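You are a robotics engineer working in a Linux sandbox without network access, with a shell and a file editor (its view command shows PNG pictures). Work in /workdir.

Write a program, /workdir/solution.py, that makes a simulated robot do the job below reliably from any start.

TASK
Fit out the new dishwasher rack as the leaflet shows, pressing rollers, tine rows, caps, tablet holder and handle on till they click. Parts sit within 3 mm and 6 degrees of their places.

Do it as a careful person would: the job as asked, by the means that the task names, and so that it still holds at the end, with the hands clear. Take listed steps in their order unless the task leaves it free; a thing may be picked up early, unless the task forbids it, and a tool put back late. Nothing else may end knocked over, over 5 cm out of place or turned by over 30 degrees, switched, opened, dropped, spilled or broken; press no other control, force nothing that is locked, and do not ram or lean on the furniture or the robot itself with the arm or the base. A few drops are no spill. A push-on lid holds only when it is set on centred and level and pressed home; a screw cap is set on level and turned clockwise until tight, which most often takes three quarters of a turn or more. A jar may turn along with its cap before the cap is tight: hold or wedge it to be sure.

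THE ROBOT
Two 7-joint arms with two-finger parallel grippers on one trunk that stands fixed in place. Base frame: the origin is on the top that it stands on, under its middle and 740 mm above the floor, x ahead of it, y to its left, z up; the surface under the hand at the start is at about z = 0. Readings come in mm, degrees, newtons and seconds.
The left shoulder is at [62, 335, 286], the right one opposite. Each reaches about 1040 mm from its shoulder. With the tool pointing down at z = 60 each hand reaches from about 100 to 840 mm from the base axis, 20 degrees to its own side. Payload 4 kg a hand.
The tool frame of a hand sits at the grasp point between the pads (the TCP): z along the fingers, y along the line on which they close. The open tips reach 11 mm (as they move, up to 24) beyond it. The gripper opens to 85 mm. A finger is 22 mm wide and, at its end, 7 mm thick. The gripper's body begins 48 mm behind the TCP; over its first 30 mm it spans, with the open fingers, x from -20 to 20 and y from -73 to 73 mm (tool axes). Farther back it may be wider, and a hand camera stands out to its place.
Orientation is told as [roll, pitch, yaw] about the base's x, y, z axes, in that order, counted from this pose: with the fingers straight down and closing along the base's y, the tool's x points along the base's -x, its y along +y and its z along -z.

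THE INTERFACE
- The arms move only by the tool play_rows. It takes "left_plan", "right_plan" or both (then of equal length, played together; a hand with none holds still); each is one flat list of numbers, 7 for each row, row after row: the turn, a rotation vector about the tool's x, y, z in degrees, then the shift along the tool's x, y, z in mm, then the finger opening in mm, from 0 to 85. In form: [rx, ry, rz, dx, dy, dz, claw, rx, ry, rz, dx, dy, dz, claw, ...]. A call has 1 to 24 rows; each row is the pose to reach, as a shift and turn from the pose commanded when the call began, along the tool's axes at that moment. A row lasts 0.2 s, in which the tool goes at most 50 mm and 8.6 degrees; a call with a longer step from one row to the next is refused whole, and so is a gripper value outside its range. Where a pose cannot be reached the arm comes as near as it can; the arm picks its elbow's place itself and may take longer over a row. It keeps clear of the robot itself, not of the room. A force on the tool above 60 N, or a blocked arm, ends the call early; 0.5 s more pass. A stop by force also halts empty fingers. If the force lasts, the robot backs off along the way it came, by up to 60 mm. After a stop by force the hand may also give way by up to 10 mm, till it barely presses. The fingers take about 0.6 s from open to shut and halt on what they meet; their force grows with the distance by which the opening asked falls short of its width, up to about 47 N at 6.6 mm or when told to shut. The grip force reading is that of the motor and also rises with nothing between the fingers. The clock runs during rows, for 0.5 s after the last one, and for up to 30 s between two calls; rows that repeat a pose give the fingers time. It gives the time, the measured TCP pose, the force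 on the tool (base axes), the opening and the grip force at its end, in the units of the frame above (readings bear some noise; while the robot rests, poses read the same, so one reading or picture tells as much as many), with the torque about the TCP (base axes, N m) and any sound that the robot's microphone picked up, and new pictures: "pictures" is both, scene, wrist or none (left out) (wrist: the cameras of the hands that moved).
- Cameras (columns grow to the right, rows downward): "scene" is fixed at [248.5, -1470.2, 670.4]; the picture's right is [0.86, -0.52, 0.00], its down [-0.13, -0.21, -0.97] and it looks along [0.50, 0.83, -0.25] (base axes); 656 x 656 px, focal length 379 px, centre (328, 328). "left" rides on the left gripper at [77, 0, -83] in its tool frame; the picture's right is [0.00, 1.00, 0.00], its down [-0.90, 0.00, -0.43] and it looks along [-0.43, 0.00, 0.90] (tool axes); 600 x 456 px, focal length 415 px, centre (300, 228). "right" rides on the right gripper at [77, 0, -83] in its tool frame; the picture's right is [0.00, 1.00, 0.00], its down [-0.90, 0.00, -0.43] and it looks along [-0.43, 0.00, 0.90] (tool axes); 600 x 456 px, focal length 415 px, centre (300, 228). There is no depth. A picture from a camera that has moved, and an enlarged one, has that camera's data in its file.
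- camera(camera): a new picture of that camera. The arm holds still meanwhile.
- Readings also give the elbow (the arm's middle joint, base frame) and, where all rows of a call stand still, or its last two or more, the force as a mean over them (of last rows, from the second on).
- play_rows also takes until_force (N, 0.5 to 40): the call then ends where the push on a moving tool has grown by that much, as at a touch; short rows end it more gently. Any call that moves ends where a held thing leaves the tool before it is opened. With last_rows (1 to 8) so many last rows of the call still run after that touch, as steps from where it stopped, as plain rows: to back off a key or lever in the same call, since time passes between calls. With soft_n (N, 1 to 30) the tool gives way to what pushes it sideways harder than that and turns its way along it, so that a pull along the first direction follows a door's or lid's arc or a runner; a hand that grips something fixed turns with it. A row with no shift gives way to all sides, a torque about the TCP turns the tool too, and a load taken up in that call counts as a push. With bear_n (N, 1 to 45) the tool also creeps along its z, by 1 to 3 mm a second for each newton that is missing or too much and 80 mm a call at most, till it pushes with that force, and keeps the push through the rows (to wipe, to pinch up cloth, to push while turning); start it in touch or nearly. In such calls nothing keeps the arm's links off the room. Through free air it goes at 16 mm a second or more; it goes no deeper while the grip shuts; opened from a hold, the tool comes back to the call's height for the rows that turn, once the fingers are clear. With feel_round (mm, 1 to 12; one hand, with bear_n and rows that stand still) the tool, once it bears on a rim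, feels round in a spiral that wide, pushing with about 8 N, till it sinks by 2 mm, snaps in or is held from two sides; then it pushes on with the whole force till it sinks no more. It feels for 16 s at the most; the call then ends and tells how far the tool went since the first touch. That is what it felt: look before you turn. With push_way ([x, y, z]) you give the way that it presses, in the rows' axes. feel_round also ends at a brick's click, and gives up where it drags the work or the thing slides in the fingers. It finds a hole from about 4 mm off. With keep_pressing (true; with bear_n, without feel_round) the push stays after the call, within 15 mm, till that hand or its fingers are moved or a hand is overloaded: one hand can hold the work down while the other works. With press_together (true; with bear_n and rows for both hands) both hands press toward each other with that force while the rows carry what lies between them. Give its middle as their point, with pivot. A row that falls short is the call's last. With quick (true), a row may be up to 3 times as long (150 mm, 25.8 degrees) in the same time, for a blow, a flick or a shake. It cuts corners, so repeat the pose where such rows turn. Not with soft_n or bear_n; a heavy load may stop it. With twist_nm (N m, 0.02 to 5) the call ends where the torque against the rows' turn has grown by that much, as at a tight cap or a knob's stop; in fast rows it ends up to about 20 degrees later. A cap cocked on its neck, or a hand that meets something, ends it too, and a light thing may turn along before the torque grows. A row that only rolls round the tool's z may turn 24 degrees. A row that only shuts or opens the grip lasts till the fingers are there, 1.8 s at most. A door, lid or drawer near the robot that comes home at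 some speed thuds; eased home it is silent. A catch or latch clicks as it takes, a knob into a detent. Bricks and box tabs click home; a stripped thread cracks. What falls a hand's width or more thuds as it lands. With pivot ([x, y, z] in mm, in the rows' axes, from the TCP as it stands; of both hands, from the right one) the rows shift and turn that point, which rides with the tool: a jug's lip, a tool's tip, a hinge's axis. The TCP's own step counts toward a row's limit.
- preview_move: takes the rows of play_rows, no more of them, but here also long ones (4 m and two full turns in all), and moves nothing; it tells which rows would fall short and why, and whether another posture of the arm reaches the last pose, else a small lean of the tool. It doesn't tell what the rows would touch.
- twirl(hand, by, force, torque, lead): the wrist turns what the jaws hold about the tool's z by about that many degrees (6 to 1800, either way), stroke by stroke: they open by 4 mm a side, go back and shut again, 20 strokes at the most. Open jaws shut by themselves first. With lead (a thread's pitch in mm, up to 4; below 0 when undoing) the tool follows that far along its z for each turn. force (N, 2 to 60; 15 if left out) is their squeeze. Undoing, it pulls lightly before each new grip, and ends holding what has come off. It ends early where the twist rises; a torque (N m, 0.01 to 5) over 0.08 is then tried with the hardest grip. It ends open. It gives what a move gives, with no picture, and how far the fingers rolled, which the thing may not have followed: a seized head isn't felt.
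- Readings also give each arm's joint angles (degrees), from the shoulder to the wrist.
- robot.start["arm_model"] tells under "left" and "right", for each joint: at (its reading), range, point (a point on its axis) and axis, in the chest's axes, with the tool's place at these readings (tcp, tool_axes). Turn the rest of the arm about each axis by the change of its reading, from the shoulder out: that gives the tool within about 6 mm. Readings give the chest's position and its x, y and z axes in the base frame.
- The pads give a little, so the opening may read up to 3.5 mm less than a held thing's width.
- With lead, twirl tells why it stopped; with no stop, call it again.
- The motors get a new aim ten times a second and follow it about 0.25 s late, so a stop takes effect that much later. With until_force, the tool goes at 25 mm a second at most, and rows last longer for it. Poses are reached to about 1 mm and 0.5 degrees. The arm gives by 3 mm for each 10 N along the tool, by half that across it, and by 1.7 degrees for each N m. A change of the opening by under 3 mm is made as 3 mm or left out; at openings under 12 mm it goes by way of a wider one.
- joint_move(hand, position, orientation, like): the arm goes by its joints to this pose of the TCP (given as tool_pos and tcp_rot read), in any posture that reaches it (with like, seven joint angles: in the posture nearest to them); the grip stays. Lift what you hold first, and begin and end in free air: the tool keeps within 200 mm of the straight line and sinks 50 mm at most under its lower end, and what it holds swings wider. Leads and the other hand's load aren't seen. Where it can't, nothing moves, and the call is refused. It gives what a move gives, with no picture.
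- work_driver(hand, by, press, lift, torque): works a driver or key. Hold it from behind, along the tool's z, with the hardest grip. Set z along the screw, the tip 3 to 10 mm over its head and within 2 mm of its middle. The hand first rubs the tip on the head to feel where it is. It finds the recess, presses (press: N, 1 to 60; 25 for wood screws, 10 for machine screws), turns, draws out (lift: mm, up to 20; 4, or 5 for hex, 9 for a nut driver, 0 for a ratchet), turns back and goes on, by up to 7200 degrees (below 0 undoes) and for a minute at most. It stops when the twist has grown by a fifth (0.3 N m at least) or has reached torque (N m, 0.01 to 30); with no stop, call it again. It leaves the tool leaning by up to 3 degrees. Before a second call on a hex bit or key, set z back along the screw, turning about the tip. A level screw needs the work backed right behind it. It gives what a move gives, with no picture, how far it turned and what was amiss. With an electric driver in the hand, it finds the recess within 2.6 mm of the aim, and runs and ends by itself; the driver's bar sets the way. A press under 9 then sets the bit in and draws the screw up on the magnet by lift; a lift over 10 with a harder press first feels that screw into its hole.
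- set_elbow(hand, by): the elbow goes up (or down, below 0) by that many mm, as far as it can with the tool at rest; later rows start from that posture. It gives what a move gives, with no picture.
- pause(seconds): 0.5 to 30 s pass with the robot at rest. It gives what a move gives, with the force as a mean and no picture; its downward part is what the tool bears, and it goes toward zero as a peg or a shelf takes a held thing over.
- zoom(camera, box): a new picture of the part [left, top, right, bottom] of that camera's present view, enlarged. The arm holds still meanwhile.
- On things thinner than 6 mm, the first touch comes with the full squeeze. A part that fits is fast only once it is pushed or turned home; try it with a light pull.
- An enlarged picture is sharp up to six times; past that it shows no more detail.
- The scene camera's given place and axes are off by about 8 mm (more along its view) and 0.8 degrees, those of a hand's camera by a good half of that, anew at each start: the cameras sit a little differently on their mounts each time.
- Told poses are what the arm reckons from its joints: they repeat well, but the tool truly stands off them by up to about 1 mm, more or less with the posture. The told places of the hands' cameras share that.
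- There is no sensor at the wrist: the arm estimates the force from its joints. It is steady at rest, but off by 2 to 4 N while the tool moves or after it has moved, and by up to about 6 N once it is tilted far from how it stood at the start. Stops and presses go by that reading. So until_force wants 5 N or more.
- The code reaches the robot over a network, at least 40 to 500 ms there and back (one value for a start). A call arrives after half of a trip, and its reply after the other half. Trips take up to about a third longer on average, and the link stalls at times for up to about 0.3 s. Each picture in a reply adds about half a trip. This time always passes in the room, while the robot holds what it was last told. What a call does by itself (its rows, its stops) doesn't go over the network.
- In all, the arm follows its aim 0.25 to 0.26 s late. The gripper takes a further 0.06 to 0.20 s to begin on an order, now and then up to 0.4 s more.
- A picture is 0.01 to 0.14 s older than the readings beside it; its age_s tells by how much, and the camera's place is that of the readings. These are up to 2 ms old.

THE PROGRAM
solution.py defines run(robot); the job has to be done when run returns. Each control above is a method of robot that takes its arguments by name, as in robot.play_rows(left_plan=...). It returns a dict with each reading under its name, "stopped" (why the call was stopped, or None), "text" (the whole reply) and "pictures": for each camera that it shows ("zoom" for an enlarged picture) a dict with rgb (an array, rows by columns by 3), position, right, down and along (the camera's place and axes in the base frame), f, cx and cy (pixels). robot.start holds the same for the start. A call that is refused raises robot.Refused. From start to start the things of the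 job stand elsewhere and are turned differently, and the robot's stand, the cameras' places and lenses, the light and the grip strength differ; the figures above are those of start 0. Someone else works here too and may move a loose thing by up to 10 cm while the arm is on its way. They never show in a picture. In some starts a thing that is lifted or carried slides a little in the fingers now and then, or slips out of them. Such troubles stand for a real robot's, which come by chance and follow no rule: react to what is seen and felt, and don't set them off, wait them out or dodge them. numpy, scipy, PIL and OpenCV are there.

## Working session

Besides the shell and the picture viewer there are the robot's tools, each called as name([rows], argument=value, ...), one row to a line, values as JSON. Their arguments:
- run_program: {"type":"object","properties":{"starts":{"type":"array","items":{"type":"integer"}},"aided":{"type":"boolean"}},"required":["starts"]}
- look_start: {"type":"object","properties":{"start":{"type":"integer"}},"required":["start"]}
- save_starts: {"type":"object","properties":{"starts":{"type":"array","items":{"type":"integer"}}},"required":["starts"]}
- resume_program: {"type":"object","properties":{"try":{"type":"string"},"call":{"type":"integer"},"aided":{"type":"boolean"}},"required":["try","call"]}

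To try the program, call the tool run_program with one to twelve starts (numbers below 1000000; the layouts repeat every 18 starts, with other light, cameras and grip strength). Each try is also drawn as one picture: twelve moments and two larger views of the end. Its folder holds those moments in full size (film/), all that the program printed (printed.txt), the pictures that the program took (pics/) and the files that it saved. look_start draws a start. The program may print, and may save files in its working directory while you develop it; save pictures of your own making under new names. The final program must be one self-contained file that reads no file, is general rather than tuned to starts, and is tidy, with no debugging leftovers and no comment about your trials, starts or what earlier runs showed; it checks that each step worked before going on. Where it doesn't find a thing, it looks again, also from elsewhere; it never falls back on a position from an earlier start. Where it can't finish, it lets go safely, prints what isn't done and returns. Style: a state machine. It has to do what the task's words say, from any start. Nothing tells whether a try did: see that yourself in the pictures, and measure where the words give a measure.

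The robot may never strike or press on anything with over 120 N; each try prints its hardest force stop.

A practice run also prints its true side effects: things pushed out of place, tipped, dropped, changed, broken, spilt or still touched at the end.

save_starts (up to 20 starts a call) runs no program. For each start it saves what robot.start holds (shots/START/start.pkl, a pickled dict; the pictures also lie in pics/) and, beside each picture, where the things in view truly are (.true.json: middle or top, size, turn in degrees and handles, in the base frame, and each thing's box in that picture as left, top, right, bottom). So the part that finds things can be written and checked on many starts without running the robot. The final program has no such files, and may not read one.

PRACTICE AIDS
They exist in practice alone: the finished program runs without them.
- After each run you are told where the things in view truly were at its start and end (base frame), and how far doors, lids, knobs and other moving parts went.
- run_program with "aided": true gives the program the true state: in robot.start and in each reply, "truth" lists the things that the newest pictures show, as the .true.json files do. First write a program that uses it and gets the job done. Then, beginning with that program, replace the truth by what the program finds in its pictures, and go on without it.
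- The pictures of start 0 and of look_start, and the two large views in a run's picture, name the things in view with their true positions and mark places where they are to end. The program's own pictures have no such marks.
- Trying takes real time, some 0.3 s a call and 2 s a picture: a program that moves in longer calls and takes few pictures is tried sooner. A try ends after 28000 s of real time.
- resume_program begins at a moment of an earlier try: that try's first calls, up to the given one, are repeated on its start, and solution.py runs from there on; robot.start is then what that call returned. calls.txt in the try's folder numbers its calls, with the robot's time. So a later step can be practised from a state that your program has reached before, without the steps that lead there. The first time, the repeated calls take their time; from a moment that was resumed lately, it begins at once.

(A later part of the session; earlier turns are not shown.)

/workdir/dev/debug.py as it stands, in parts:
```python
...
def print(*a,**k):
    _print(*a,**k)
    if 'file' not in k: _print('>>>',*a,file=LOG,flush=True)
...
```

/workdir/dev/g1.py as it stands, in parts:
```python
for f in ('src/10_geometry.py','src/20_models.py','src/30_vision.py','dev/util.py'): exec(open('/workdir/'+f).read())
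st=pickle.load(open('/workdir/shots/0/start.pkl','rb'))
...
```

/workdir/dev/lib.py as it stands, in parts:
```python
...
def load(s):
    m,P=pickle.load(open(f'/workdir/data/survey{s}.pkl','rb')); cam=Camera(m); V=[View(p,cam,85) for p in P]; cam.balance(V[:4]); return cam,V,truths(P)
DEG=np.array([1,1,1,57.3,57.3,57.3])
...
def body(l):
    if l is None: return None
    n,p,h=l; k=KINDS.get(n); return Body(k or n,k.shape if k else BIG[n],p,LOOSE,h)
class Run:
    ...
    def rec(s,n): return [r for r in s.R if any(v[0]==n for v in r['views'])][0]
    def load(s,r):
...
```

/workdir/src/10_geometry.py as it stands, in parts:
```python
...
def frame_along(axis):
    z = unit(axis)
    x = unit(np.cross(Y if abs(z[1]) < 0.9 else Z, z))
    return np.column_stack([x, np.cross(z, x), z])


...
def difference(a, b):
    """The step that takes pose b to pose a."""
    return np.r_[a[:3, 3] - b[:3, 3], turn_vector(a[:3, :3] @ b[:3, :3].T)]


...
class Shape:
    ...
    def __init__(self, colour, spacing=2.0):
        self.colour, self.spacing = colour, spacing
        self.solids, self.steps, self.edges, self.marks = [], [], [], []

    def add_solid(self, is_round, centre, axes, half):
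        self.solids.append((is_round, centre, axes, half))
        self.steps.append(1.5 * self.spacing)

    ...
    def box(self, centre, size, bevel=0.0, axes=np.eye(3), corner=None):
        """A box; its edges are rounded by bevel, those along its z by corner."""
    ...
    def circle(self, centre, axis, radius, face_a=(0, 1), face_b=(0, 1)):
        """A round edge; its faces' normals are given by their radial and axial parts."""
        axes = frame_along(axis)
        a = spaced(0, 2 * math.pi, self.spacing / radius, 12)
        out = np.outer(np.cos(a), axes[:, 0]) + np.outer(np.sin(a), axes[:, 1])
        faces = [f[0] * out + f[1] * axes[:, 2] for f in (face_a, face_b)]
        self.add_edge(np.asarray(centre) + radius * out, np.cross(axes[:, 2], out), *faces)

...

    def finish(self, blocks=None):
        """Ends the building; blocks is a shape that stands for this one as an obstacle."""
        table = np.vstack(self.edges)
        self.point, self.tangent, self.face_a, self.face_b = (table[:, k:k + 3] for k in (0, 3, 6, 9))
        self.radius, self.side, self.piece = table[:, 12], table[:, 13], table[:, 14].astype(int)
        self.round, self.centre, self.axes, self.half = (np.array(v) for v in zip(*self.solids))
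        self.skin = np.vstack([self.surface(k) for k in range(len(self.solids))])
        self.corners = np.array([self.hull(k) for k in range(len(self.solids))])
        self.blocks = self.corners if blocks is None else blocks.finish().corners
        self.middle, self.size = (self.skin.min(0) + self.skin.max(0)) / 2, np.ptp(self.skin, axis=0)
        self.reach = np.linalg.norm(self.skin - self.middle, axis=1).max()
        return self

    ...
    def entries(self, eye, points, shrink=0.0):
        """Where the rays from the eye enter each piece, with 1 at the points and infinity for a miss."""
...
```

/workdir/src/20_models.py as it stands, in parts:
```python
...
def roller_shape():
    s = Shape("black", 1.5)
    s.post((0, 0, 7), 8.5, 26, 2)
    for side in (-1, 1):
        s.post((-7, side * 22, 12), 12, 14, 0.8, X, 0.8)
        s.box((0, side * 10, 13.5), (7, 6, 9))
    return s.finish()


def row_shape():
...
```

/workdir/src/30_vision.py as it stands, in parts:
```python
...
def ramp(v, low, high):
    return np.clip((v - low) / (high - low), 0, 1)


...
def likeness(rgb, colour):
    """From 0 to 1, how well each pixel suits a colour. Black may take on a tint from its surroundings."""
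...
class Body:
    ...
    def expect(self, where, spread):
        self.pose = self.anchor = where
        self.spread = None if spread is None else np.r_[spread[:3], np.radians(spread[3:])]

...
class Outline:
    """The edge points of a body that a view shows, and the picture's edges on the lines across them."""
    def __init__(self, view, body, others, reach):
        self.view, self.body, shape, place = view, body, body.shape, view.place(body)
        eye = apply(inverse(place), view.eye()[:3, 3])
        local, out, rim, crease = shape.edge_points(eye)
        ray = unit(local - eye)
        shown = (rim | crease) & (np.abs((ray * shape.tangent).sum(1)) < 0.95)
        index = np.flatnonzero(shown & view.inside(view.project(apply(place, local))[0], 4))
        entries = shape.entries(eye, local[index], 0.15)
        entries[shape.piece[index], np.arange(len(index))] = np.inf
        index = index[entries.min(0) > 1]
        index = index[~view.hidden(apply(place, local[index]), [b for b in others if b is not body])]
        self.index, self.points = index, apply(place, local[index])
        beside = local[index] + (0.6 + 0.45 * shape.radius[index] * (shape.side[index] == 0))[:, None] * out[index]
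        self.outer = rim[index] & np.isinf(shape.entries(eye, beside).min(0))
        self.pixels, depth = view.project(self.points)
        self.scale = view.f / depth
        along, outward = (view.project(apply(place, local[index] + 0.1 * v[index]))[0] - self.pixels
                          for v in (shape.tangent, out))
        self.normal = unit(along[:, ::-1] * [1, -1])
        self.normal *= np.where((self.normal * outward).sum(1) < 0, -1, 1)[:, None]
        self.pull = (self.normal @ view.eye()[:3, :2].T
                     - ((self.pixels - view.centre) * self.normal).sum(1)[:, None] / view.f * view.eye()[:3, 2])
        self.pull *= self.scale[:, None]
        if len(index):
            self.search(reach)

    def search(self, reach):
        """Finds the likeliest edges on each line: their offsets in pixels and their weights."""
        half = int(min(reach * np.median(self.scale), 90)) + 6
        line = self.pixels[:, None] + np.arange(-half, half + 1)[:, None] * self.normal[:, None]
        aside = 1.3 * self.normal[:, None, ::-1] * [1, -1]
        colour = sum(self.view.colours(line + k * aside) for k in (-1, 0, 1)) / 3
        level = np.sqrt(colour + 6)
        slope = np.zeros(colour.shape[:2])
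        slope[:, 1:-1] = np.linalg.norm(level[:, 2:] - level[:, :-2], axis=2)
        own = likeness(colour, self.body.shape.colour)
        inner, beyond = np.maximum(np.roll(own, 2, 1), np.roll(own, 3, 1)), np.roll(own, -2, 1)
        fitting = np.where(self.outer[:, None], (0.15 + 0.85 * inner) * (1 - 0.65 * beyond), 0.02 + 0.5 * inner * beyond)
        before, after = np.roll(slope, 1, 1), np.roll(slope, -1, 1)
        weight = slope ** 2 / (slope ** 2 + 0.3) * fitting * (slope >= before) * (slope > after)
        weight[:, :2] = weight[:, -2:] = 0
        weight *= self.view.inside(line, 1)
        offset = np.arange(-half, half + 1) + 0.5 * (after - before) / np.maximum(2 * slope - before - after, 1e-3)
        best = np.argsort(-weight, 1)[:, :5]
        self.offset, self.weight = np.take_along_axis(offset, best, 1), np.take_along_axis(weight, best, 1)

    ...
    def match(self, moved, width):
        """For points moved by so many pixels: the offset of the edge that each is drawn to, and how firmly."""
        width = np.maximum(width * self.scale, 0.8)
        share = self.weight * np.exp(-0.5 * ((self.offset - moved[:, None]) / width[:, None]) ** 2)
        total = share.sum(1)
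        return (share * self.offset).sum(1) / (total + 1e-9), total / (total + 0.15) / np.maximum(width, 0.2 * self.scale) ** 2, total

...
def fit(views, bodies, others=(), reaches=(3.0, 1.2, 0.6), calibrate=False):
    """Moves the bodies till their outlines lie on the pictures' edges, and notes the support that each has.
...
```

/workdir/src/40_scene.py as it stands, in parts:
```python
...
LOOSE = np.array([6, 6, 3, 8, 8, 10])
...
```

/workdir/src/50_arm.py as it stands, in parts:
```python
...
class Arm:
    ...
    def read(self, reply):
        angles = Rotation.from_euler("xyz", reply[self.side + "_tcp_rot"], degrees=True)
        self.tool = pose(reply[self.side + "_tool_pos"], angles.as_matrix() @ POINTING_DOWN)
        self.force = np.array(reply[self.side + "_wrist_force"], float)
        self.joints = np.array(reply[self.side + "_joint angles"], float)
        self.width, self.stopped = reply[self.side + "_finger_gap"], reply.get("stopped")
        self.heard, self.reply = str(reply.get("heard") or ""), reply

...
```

View /tmp/s.png

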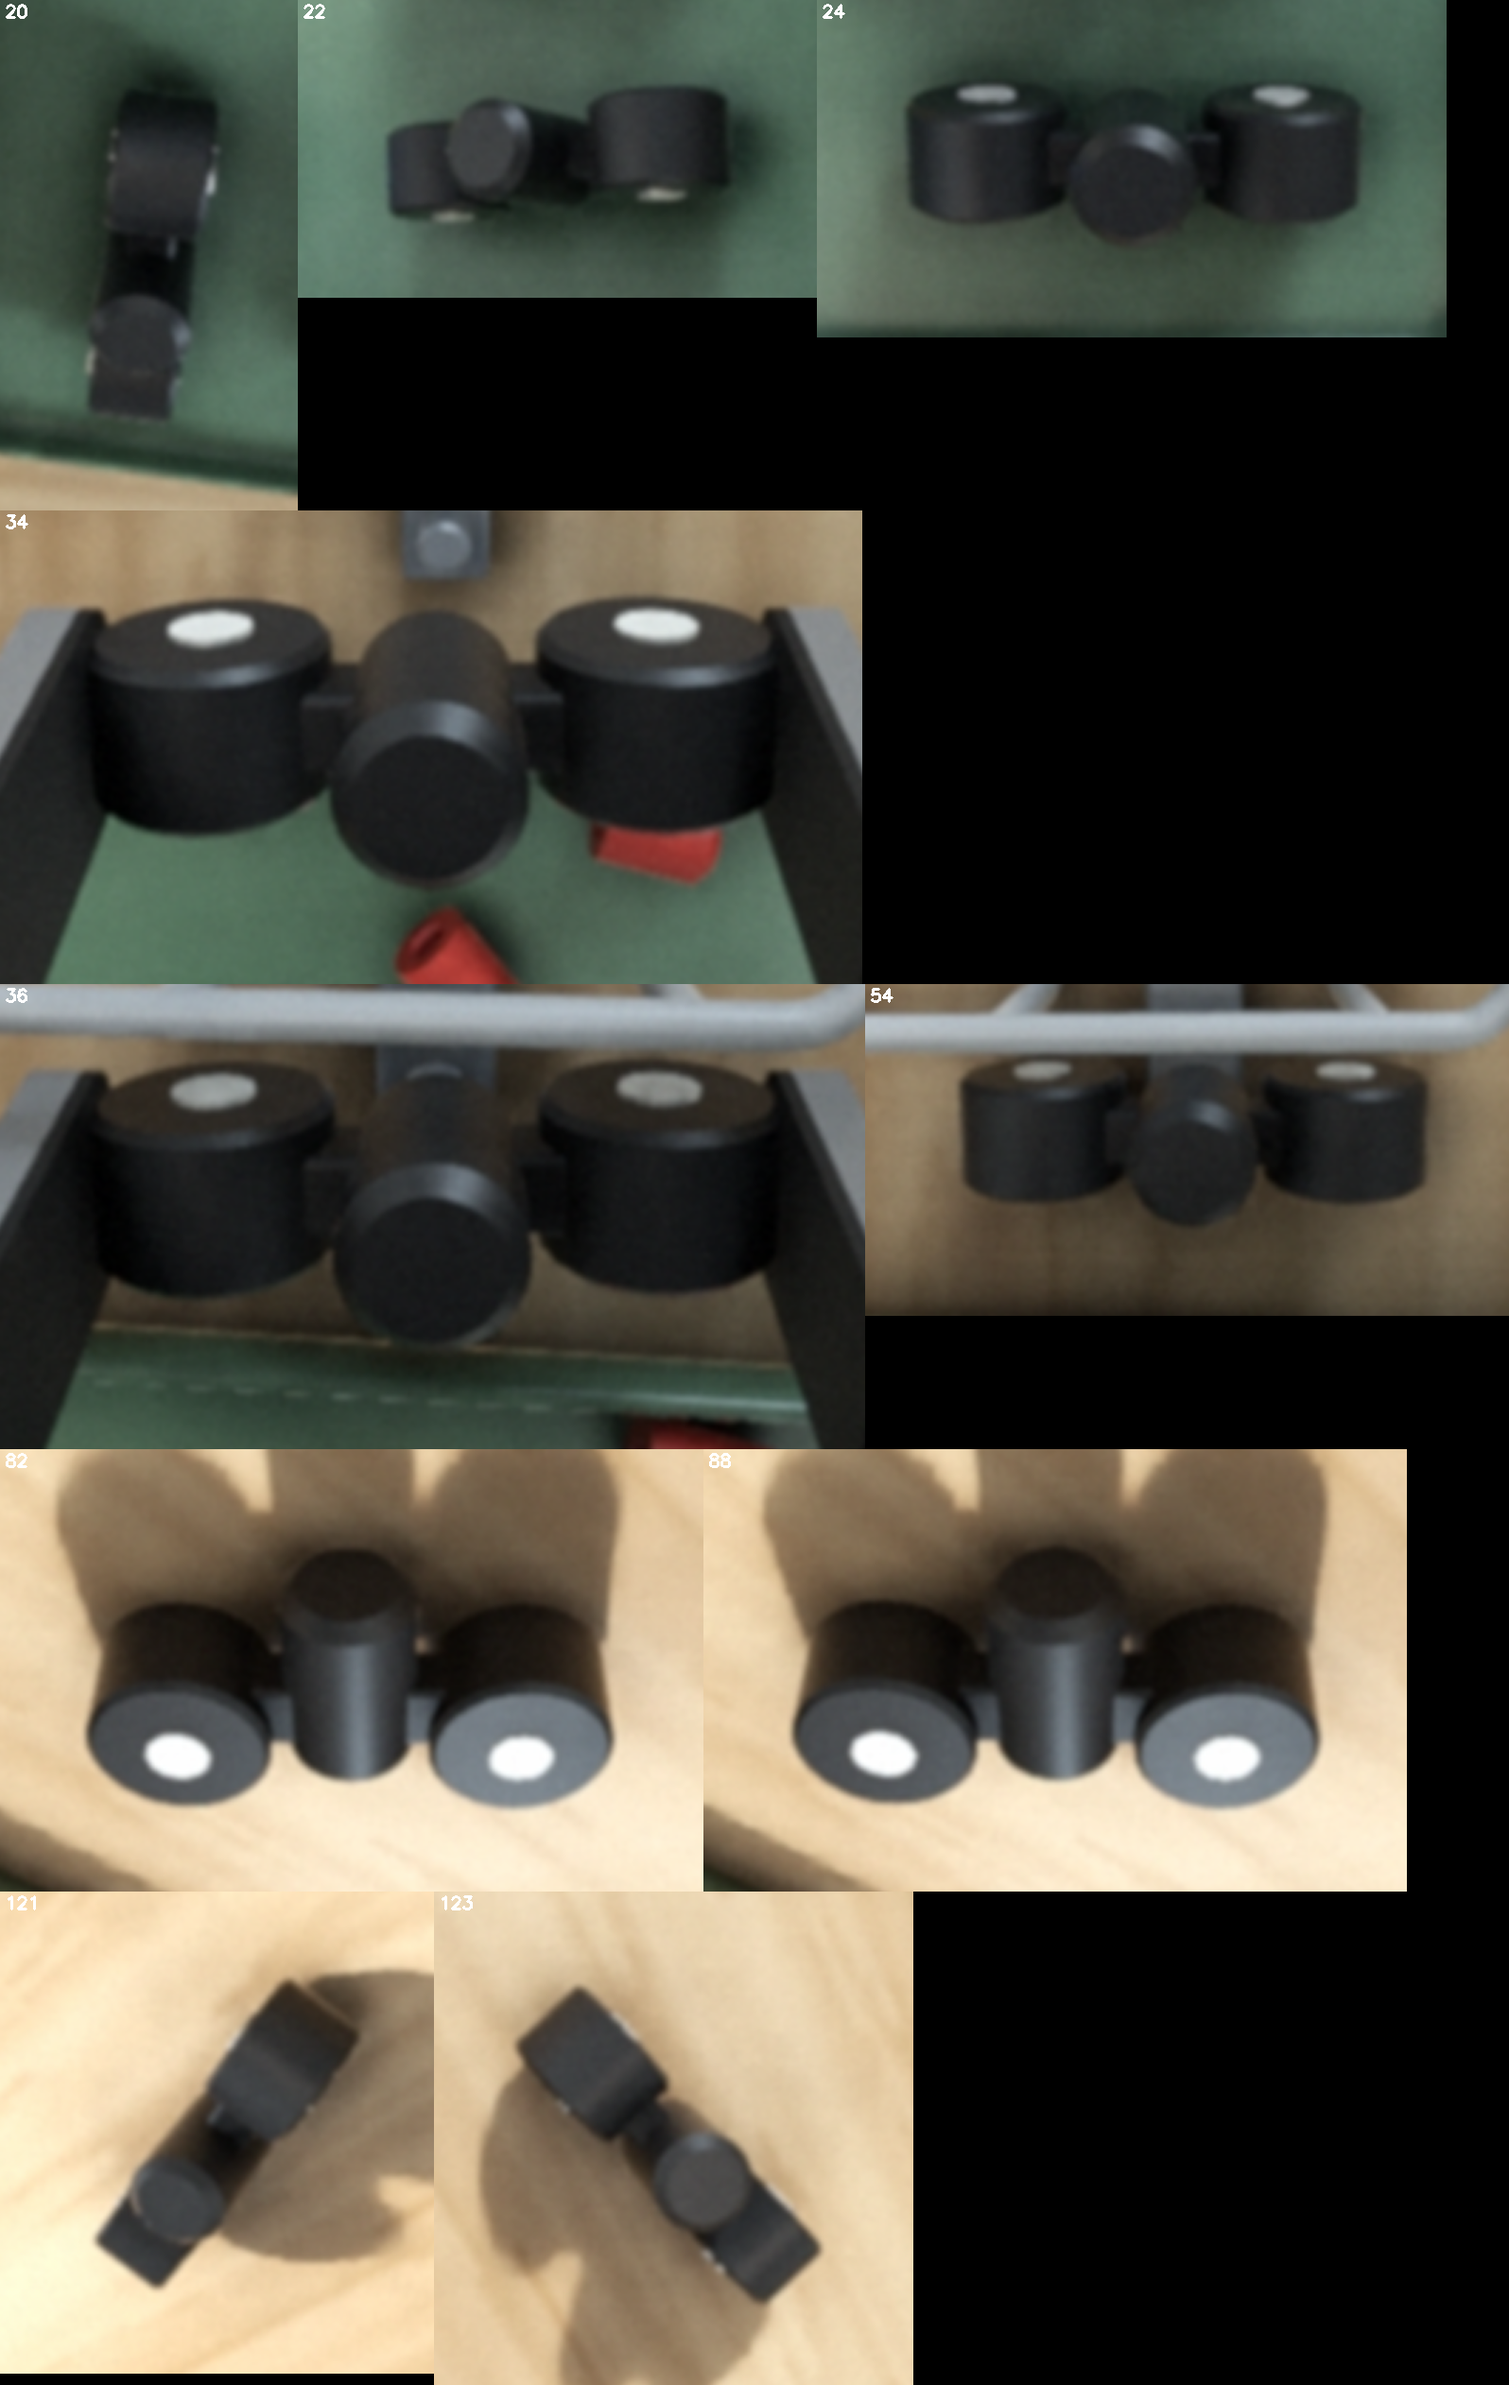

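```bash
cd /workdir && python3 - <<'EOF'
import re
def sub(f,a,b):
    s=open(f).read(); assert s.count(a)==1,(f,a,s.count(a)); open(f,'w').write(s.replace(a,b))
g='src/10_geometry.py'
sub(g,"self.solids, self.steps, self.edges, self.marks = [], [], [], []","self.solids, self.steps, self.edges, self.marks, self.dots = [], [], [], [], []")
sub(g,'''    def finish(self, blocks=None):''','''    def dot(self, centre, normal, radius):
        """A bright disc on a dark face."""
        self.dots.append(len(self.solids))
        self.add_solid(True, np.asarray(centre, float), frame_along(normal), np.array([radius, radius, 0.2]))
        self.circle(centre, normal, radius, (0.01, 1), (0.01, -1))

    def finish(self, blocks=None):''')
sub('src/20_models.py','''        s.box((0, side * 10, 13.5), (7, 6, 9))
''','''        s.box((0, side * 10, 13.5), (7, 6, 9))
        for face in (-X, X):
            s.dot(7.4 * face + (0, side * 22, 12), face, 4.3)
''')
v='src/30_vision.py'
sub(v,'''        shown = (rim | crease) & (np.abs((ray * shape.tangent).sum(1)) < 0.95)
''','''        dotted = np.isin(shape.piece, shape.dots)
        shown = (rim | crease) & (np.abs((ray * shape.tangent).sum(1)) < 0.95) & ~(dotted & ((ray * shape.face_a).sum(1) > -0.3))
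''')
sub(v,'''        self.outer = rim[index] & np.isinf(shape.entries(eye, beside).min(0))
''','''        self.dotted = dotted[index]
        self.outer = rim[index] & np.isinf(shape.entries(eye, beside).min(0)) | self.dotted
''')
sub(v,'''        own = likeness(colour, self.body.shape.colour)
''','''        own = np.where(self.dotted[:, None], ramp(colour.mean(2), 55, 110), likeness(colour, self.body.shape.colour))
''')
EOF
cat > dev/h1.py <<'EOF'
exec(open('/workdir/dev/lib.py').read())
# hub geometry: offsets of the dotted edges in fitted views
for name,ns in (('015_start2',(24,34,36,54,78,82,88)),('015_start0',(24,34,56,60,70,78))):
    run=Run(name)
    for n in ns:
        V,S,part,held=run.load(n); b=held if held and run.rec(n)['state'] in('carry','align') else part
        b.expect(b.pose,LOOSE); fit(V,[b],(),(3,1.2,0.6))
        o=Outline(V[0],b,V[0].fingers,1.5); t,f,tot=o.match(np.zeros(len(o.index)),0.6)
        d=o.dotted&(tot>.3); r=o.outer&~o.dotted&(tot>.3)
        print(name,n,'sup %.2f'%b.support,difference(b.pose,b.anchor)*DEG,'hub off %.2f (%d/%d) rim off %.2f'%((t/o.scale)[d].mean(),d.sum(),o.dotted.sum(),(t/o.scale)[r].mean()))
EOF
python3 dev/h1.py
```

```text
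015_start2 24 sup 0.60 [-0.35 -0.22 -1.49  0.02  0.25 -0.1 ] hub off nan (0/0) rim off 0.13
015_start2 34 sup 0.66 [ 1.   -0.08  0.14  0.85  0.73 -1.29] hub off 0.08 (36/36) rim off -0.21
015_start2 36 sup 0.64 [ 1.61 -0.01  0.89  0.02  2.03  0.03] hub off 0.12 (36/36) rim off -0.09
015_start2 54 sup 0.70 [-0.1  -0.88 -2.17 -0.89 -0.65  0.36] hub off nan (0/0) rim off -0.19
015_start2 78 sup 0.77 [ 0.04  0.03  0.24  0.77 -0.4   0.09] hub off -0.11 (26/36) rim off -0.16
015_start2 82 sup 0.63 [ 0.67 -0.74 -0.36  0.55  0.82 -0.07] hub off 0.02 (25/36) rim off -0.14
015_start2 88 sup 0.62 [ 0.57 -0.39 -0.33  0.66  0.85 -0.24] hub off -0.00 (29/36) rim off -0.14
015_start0 24 sup 0.76 [-1.23 -1.1   0.12 -1.22  1.45  0.02] hub off -0.01 (36/36) rim off -0.11
015_start0 34 sup 0.80 [ 0.14 -0.02 -0.26  0.06 -0.98  0.06] hub off -0.08 (36/36) rim off -0.06
015_start0 56 sup 0.88 [-0.08 -0.05  0.4  -0.64  0.55 -0.14] hub off 0.01 (36/36) rim off -0.13
015_start0 60 sup 0.87 [-0.03 -0.01  0.44 -0.3   0.74  0.03] hub off -0.05 (36/36) rim off -0.17
015_start0 70 sup 0.91 [ 0.04  0.03 -0.01 -0.06  0.1  -0.08] hub off -0.18 (36/36) rim off -0.23
015_start0 78 sup 0.88 [ 0.09 -0.01  0.44 -1.13  0.05  0.09] hub off -0.00 (36/36) rim off -0.10/workdir/dev/h1.py:10: RuntimeWarning: Mean of empty slice.
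  print(name,n,'sup %.2f'%b.support,difference(b.pose,b.anchor)*DEG,'hub off %.2f (%d/%d) rim off %.2f'%((t/o.scale)[d].mean(),d.sum(),o.dotted.sum(),(t/o.scale)[r].mean()))
numpy/_core/_methods.py:144: RuntimeWarning: invalid value encountered in scalar divide
  ret = ret.dtype.type(ret / rcount)
```

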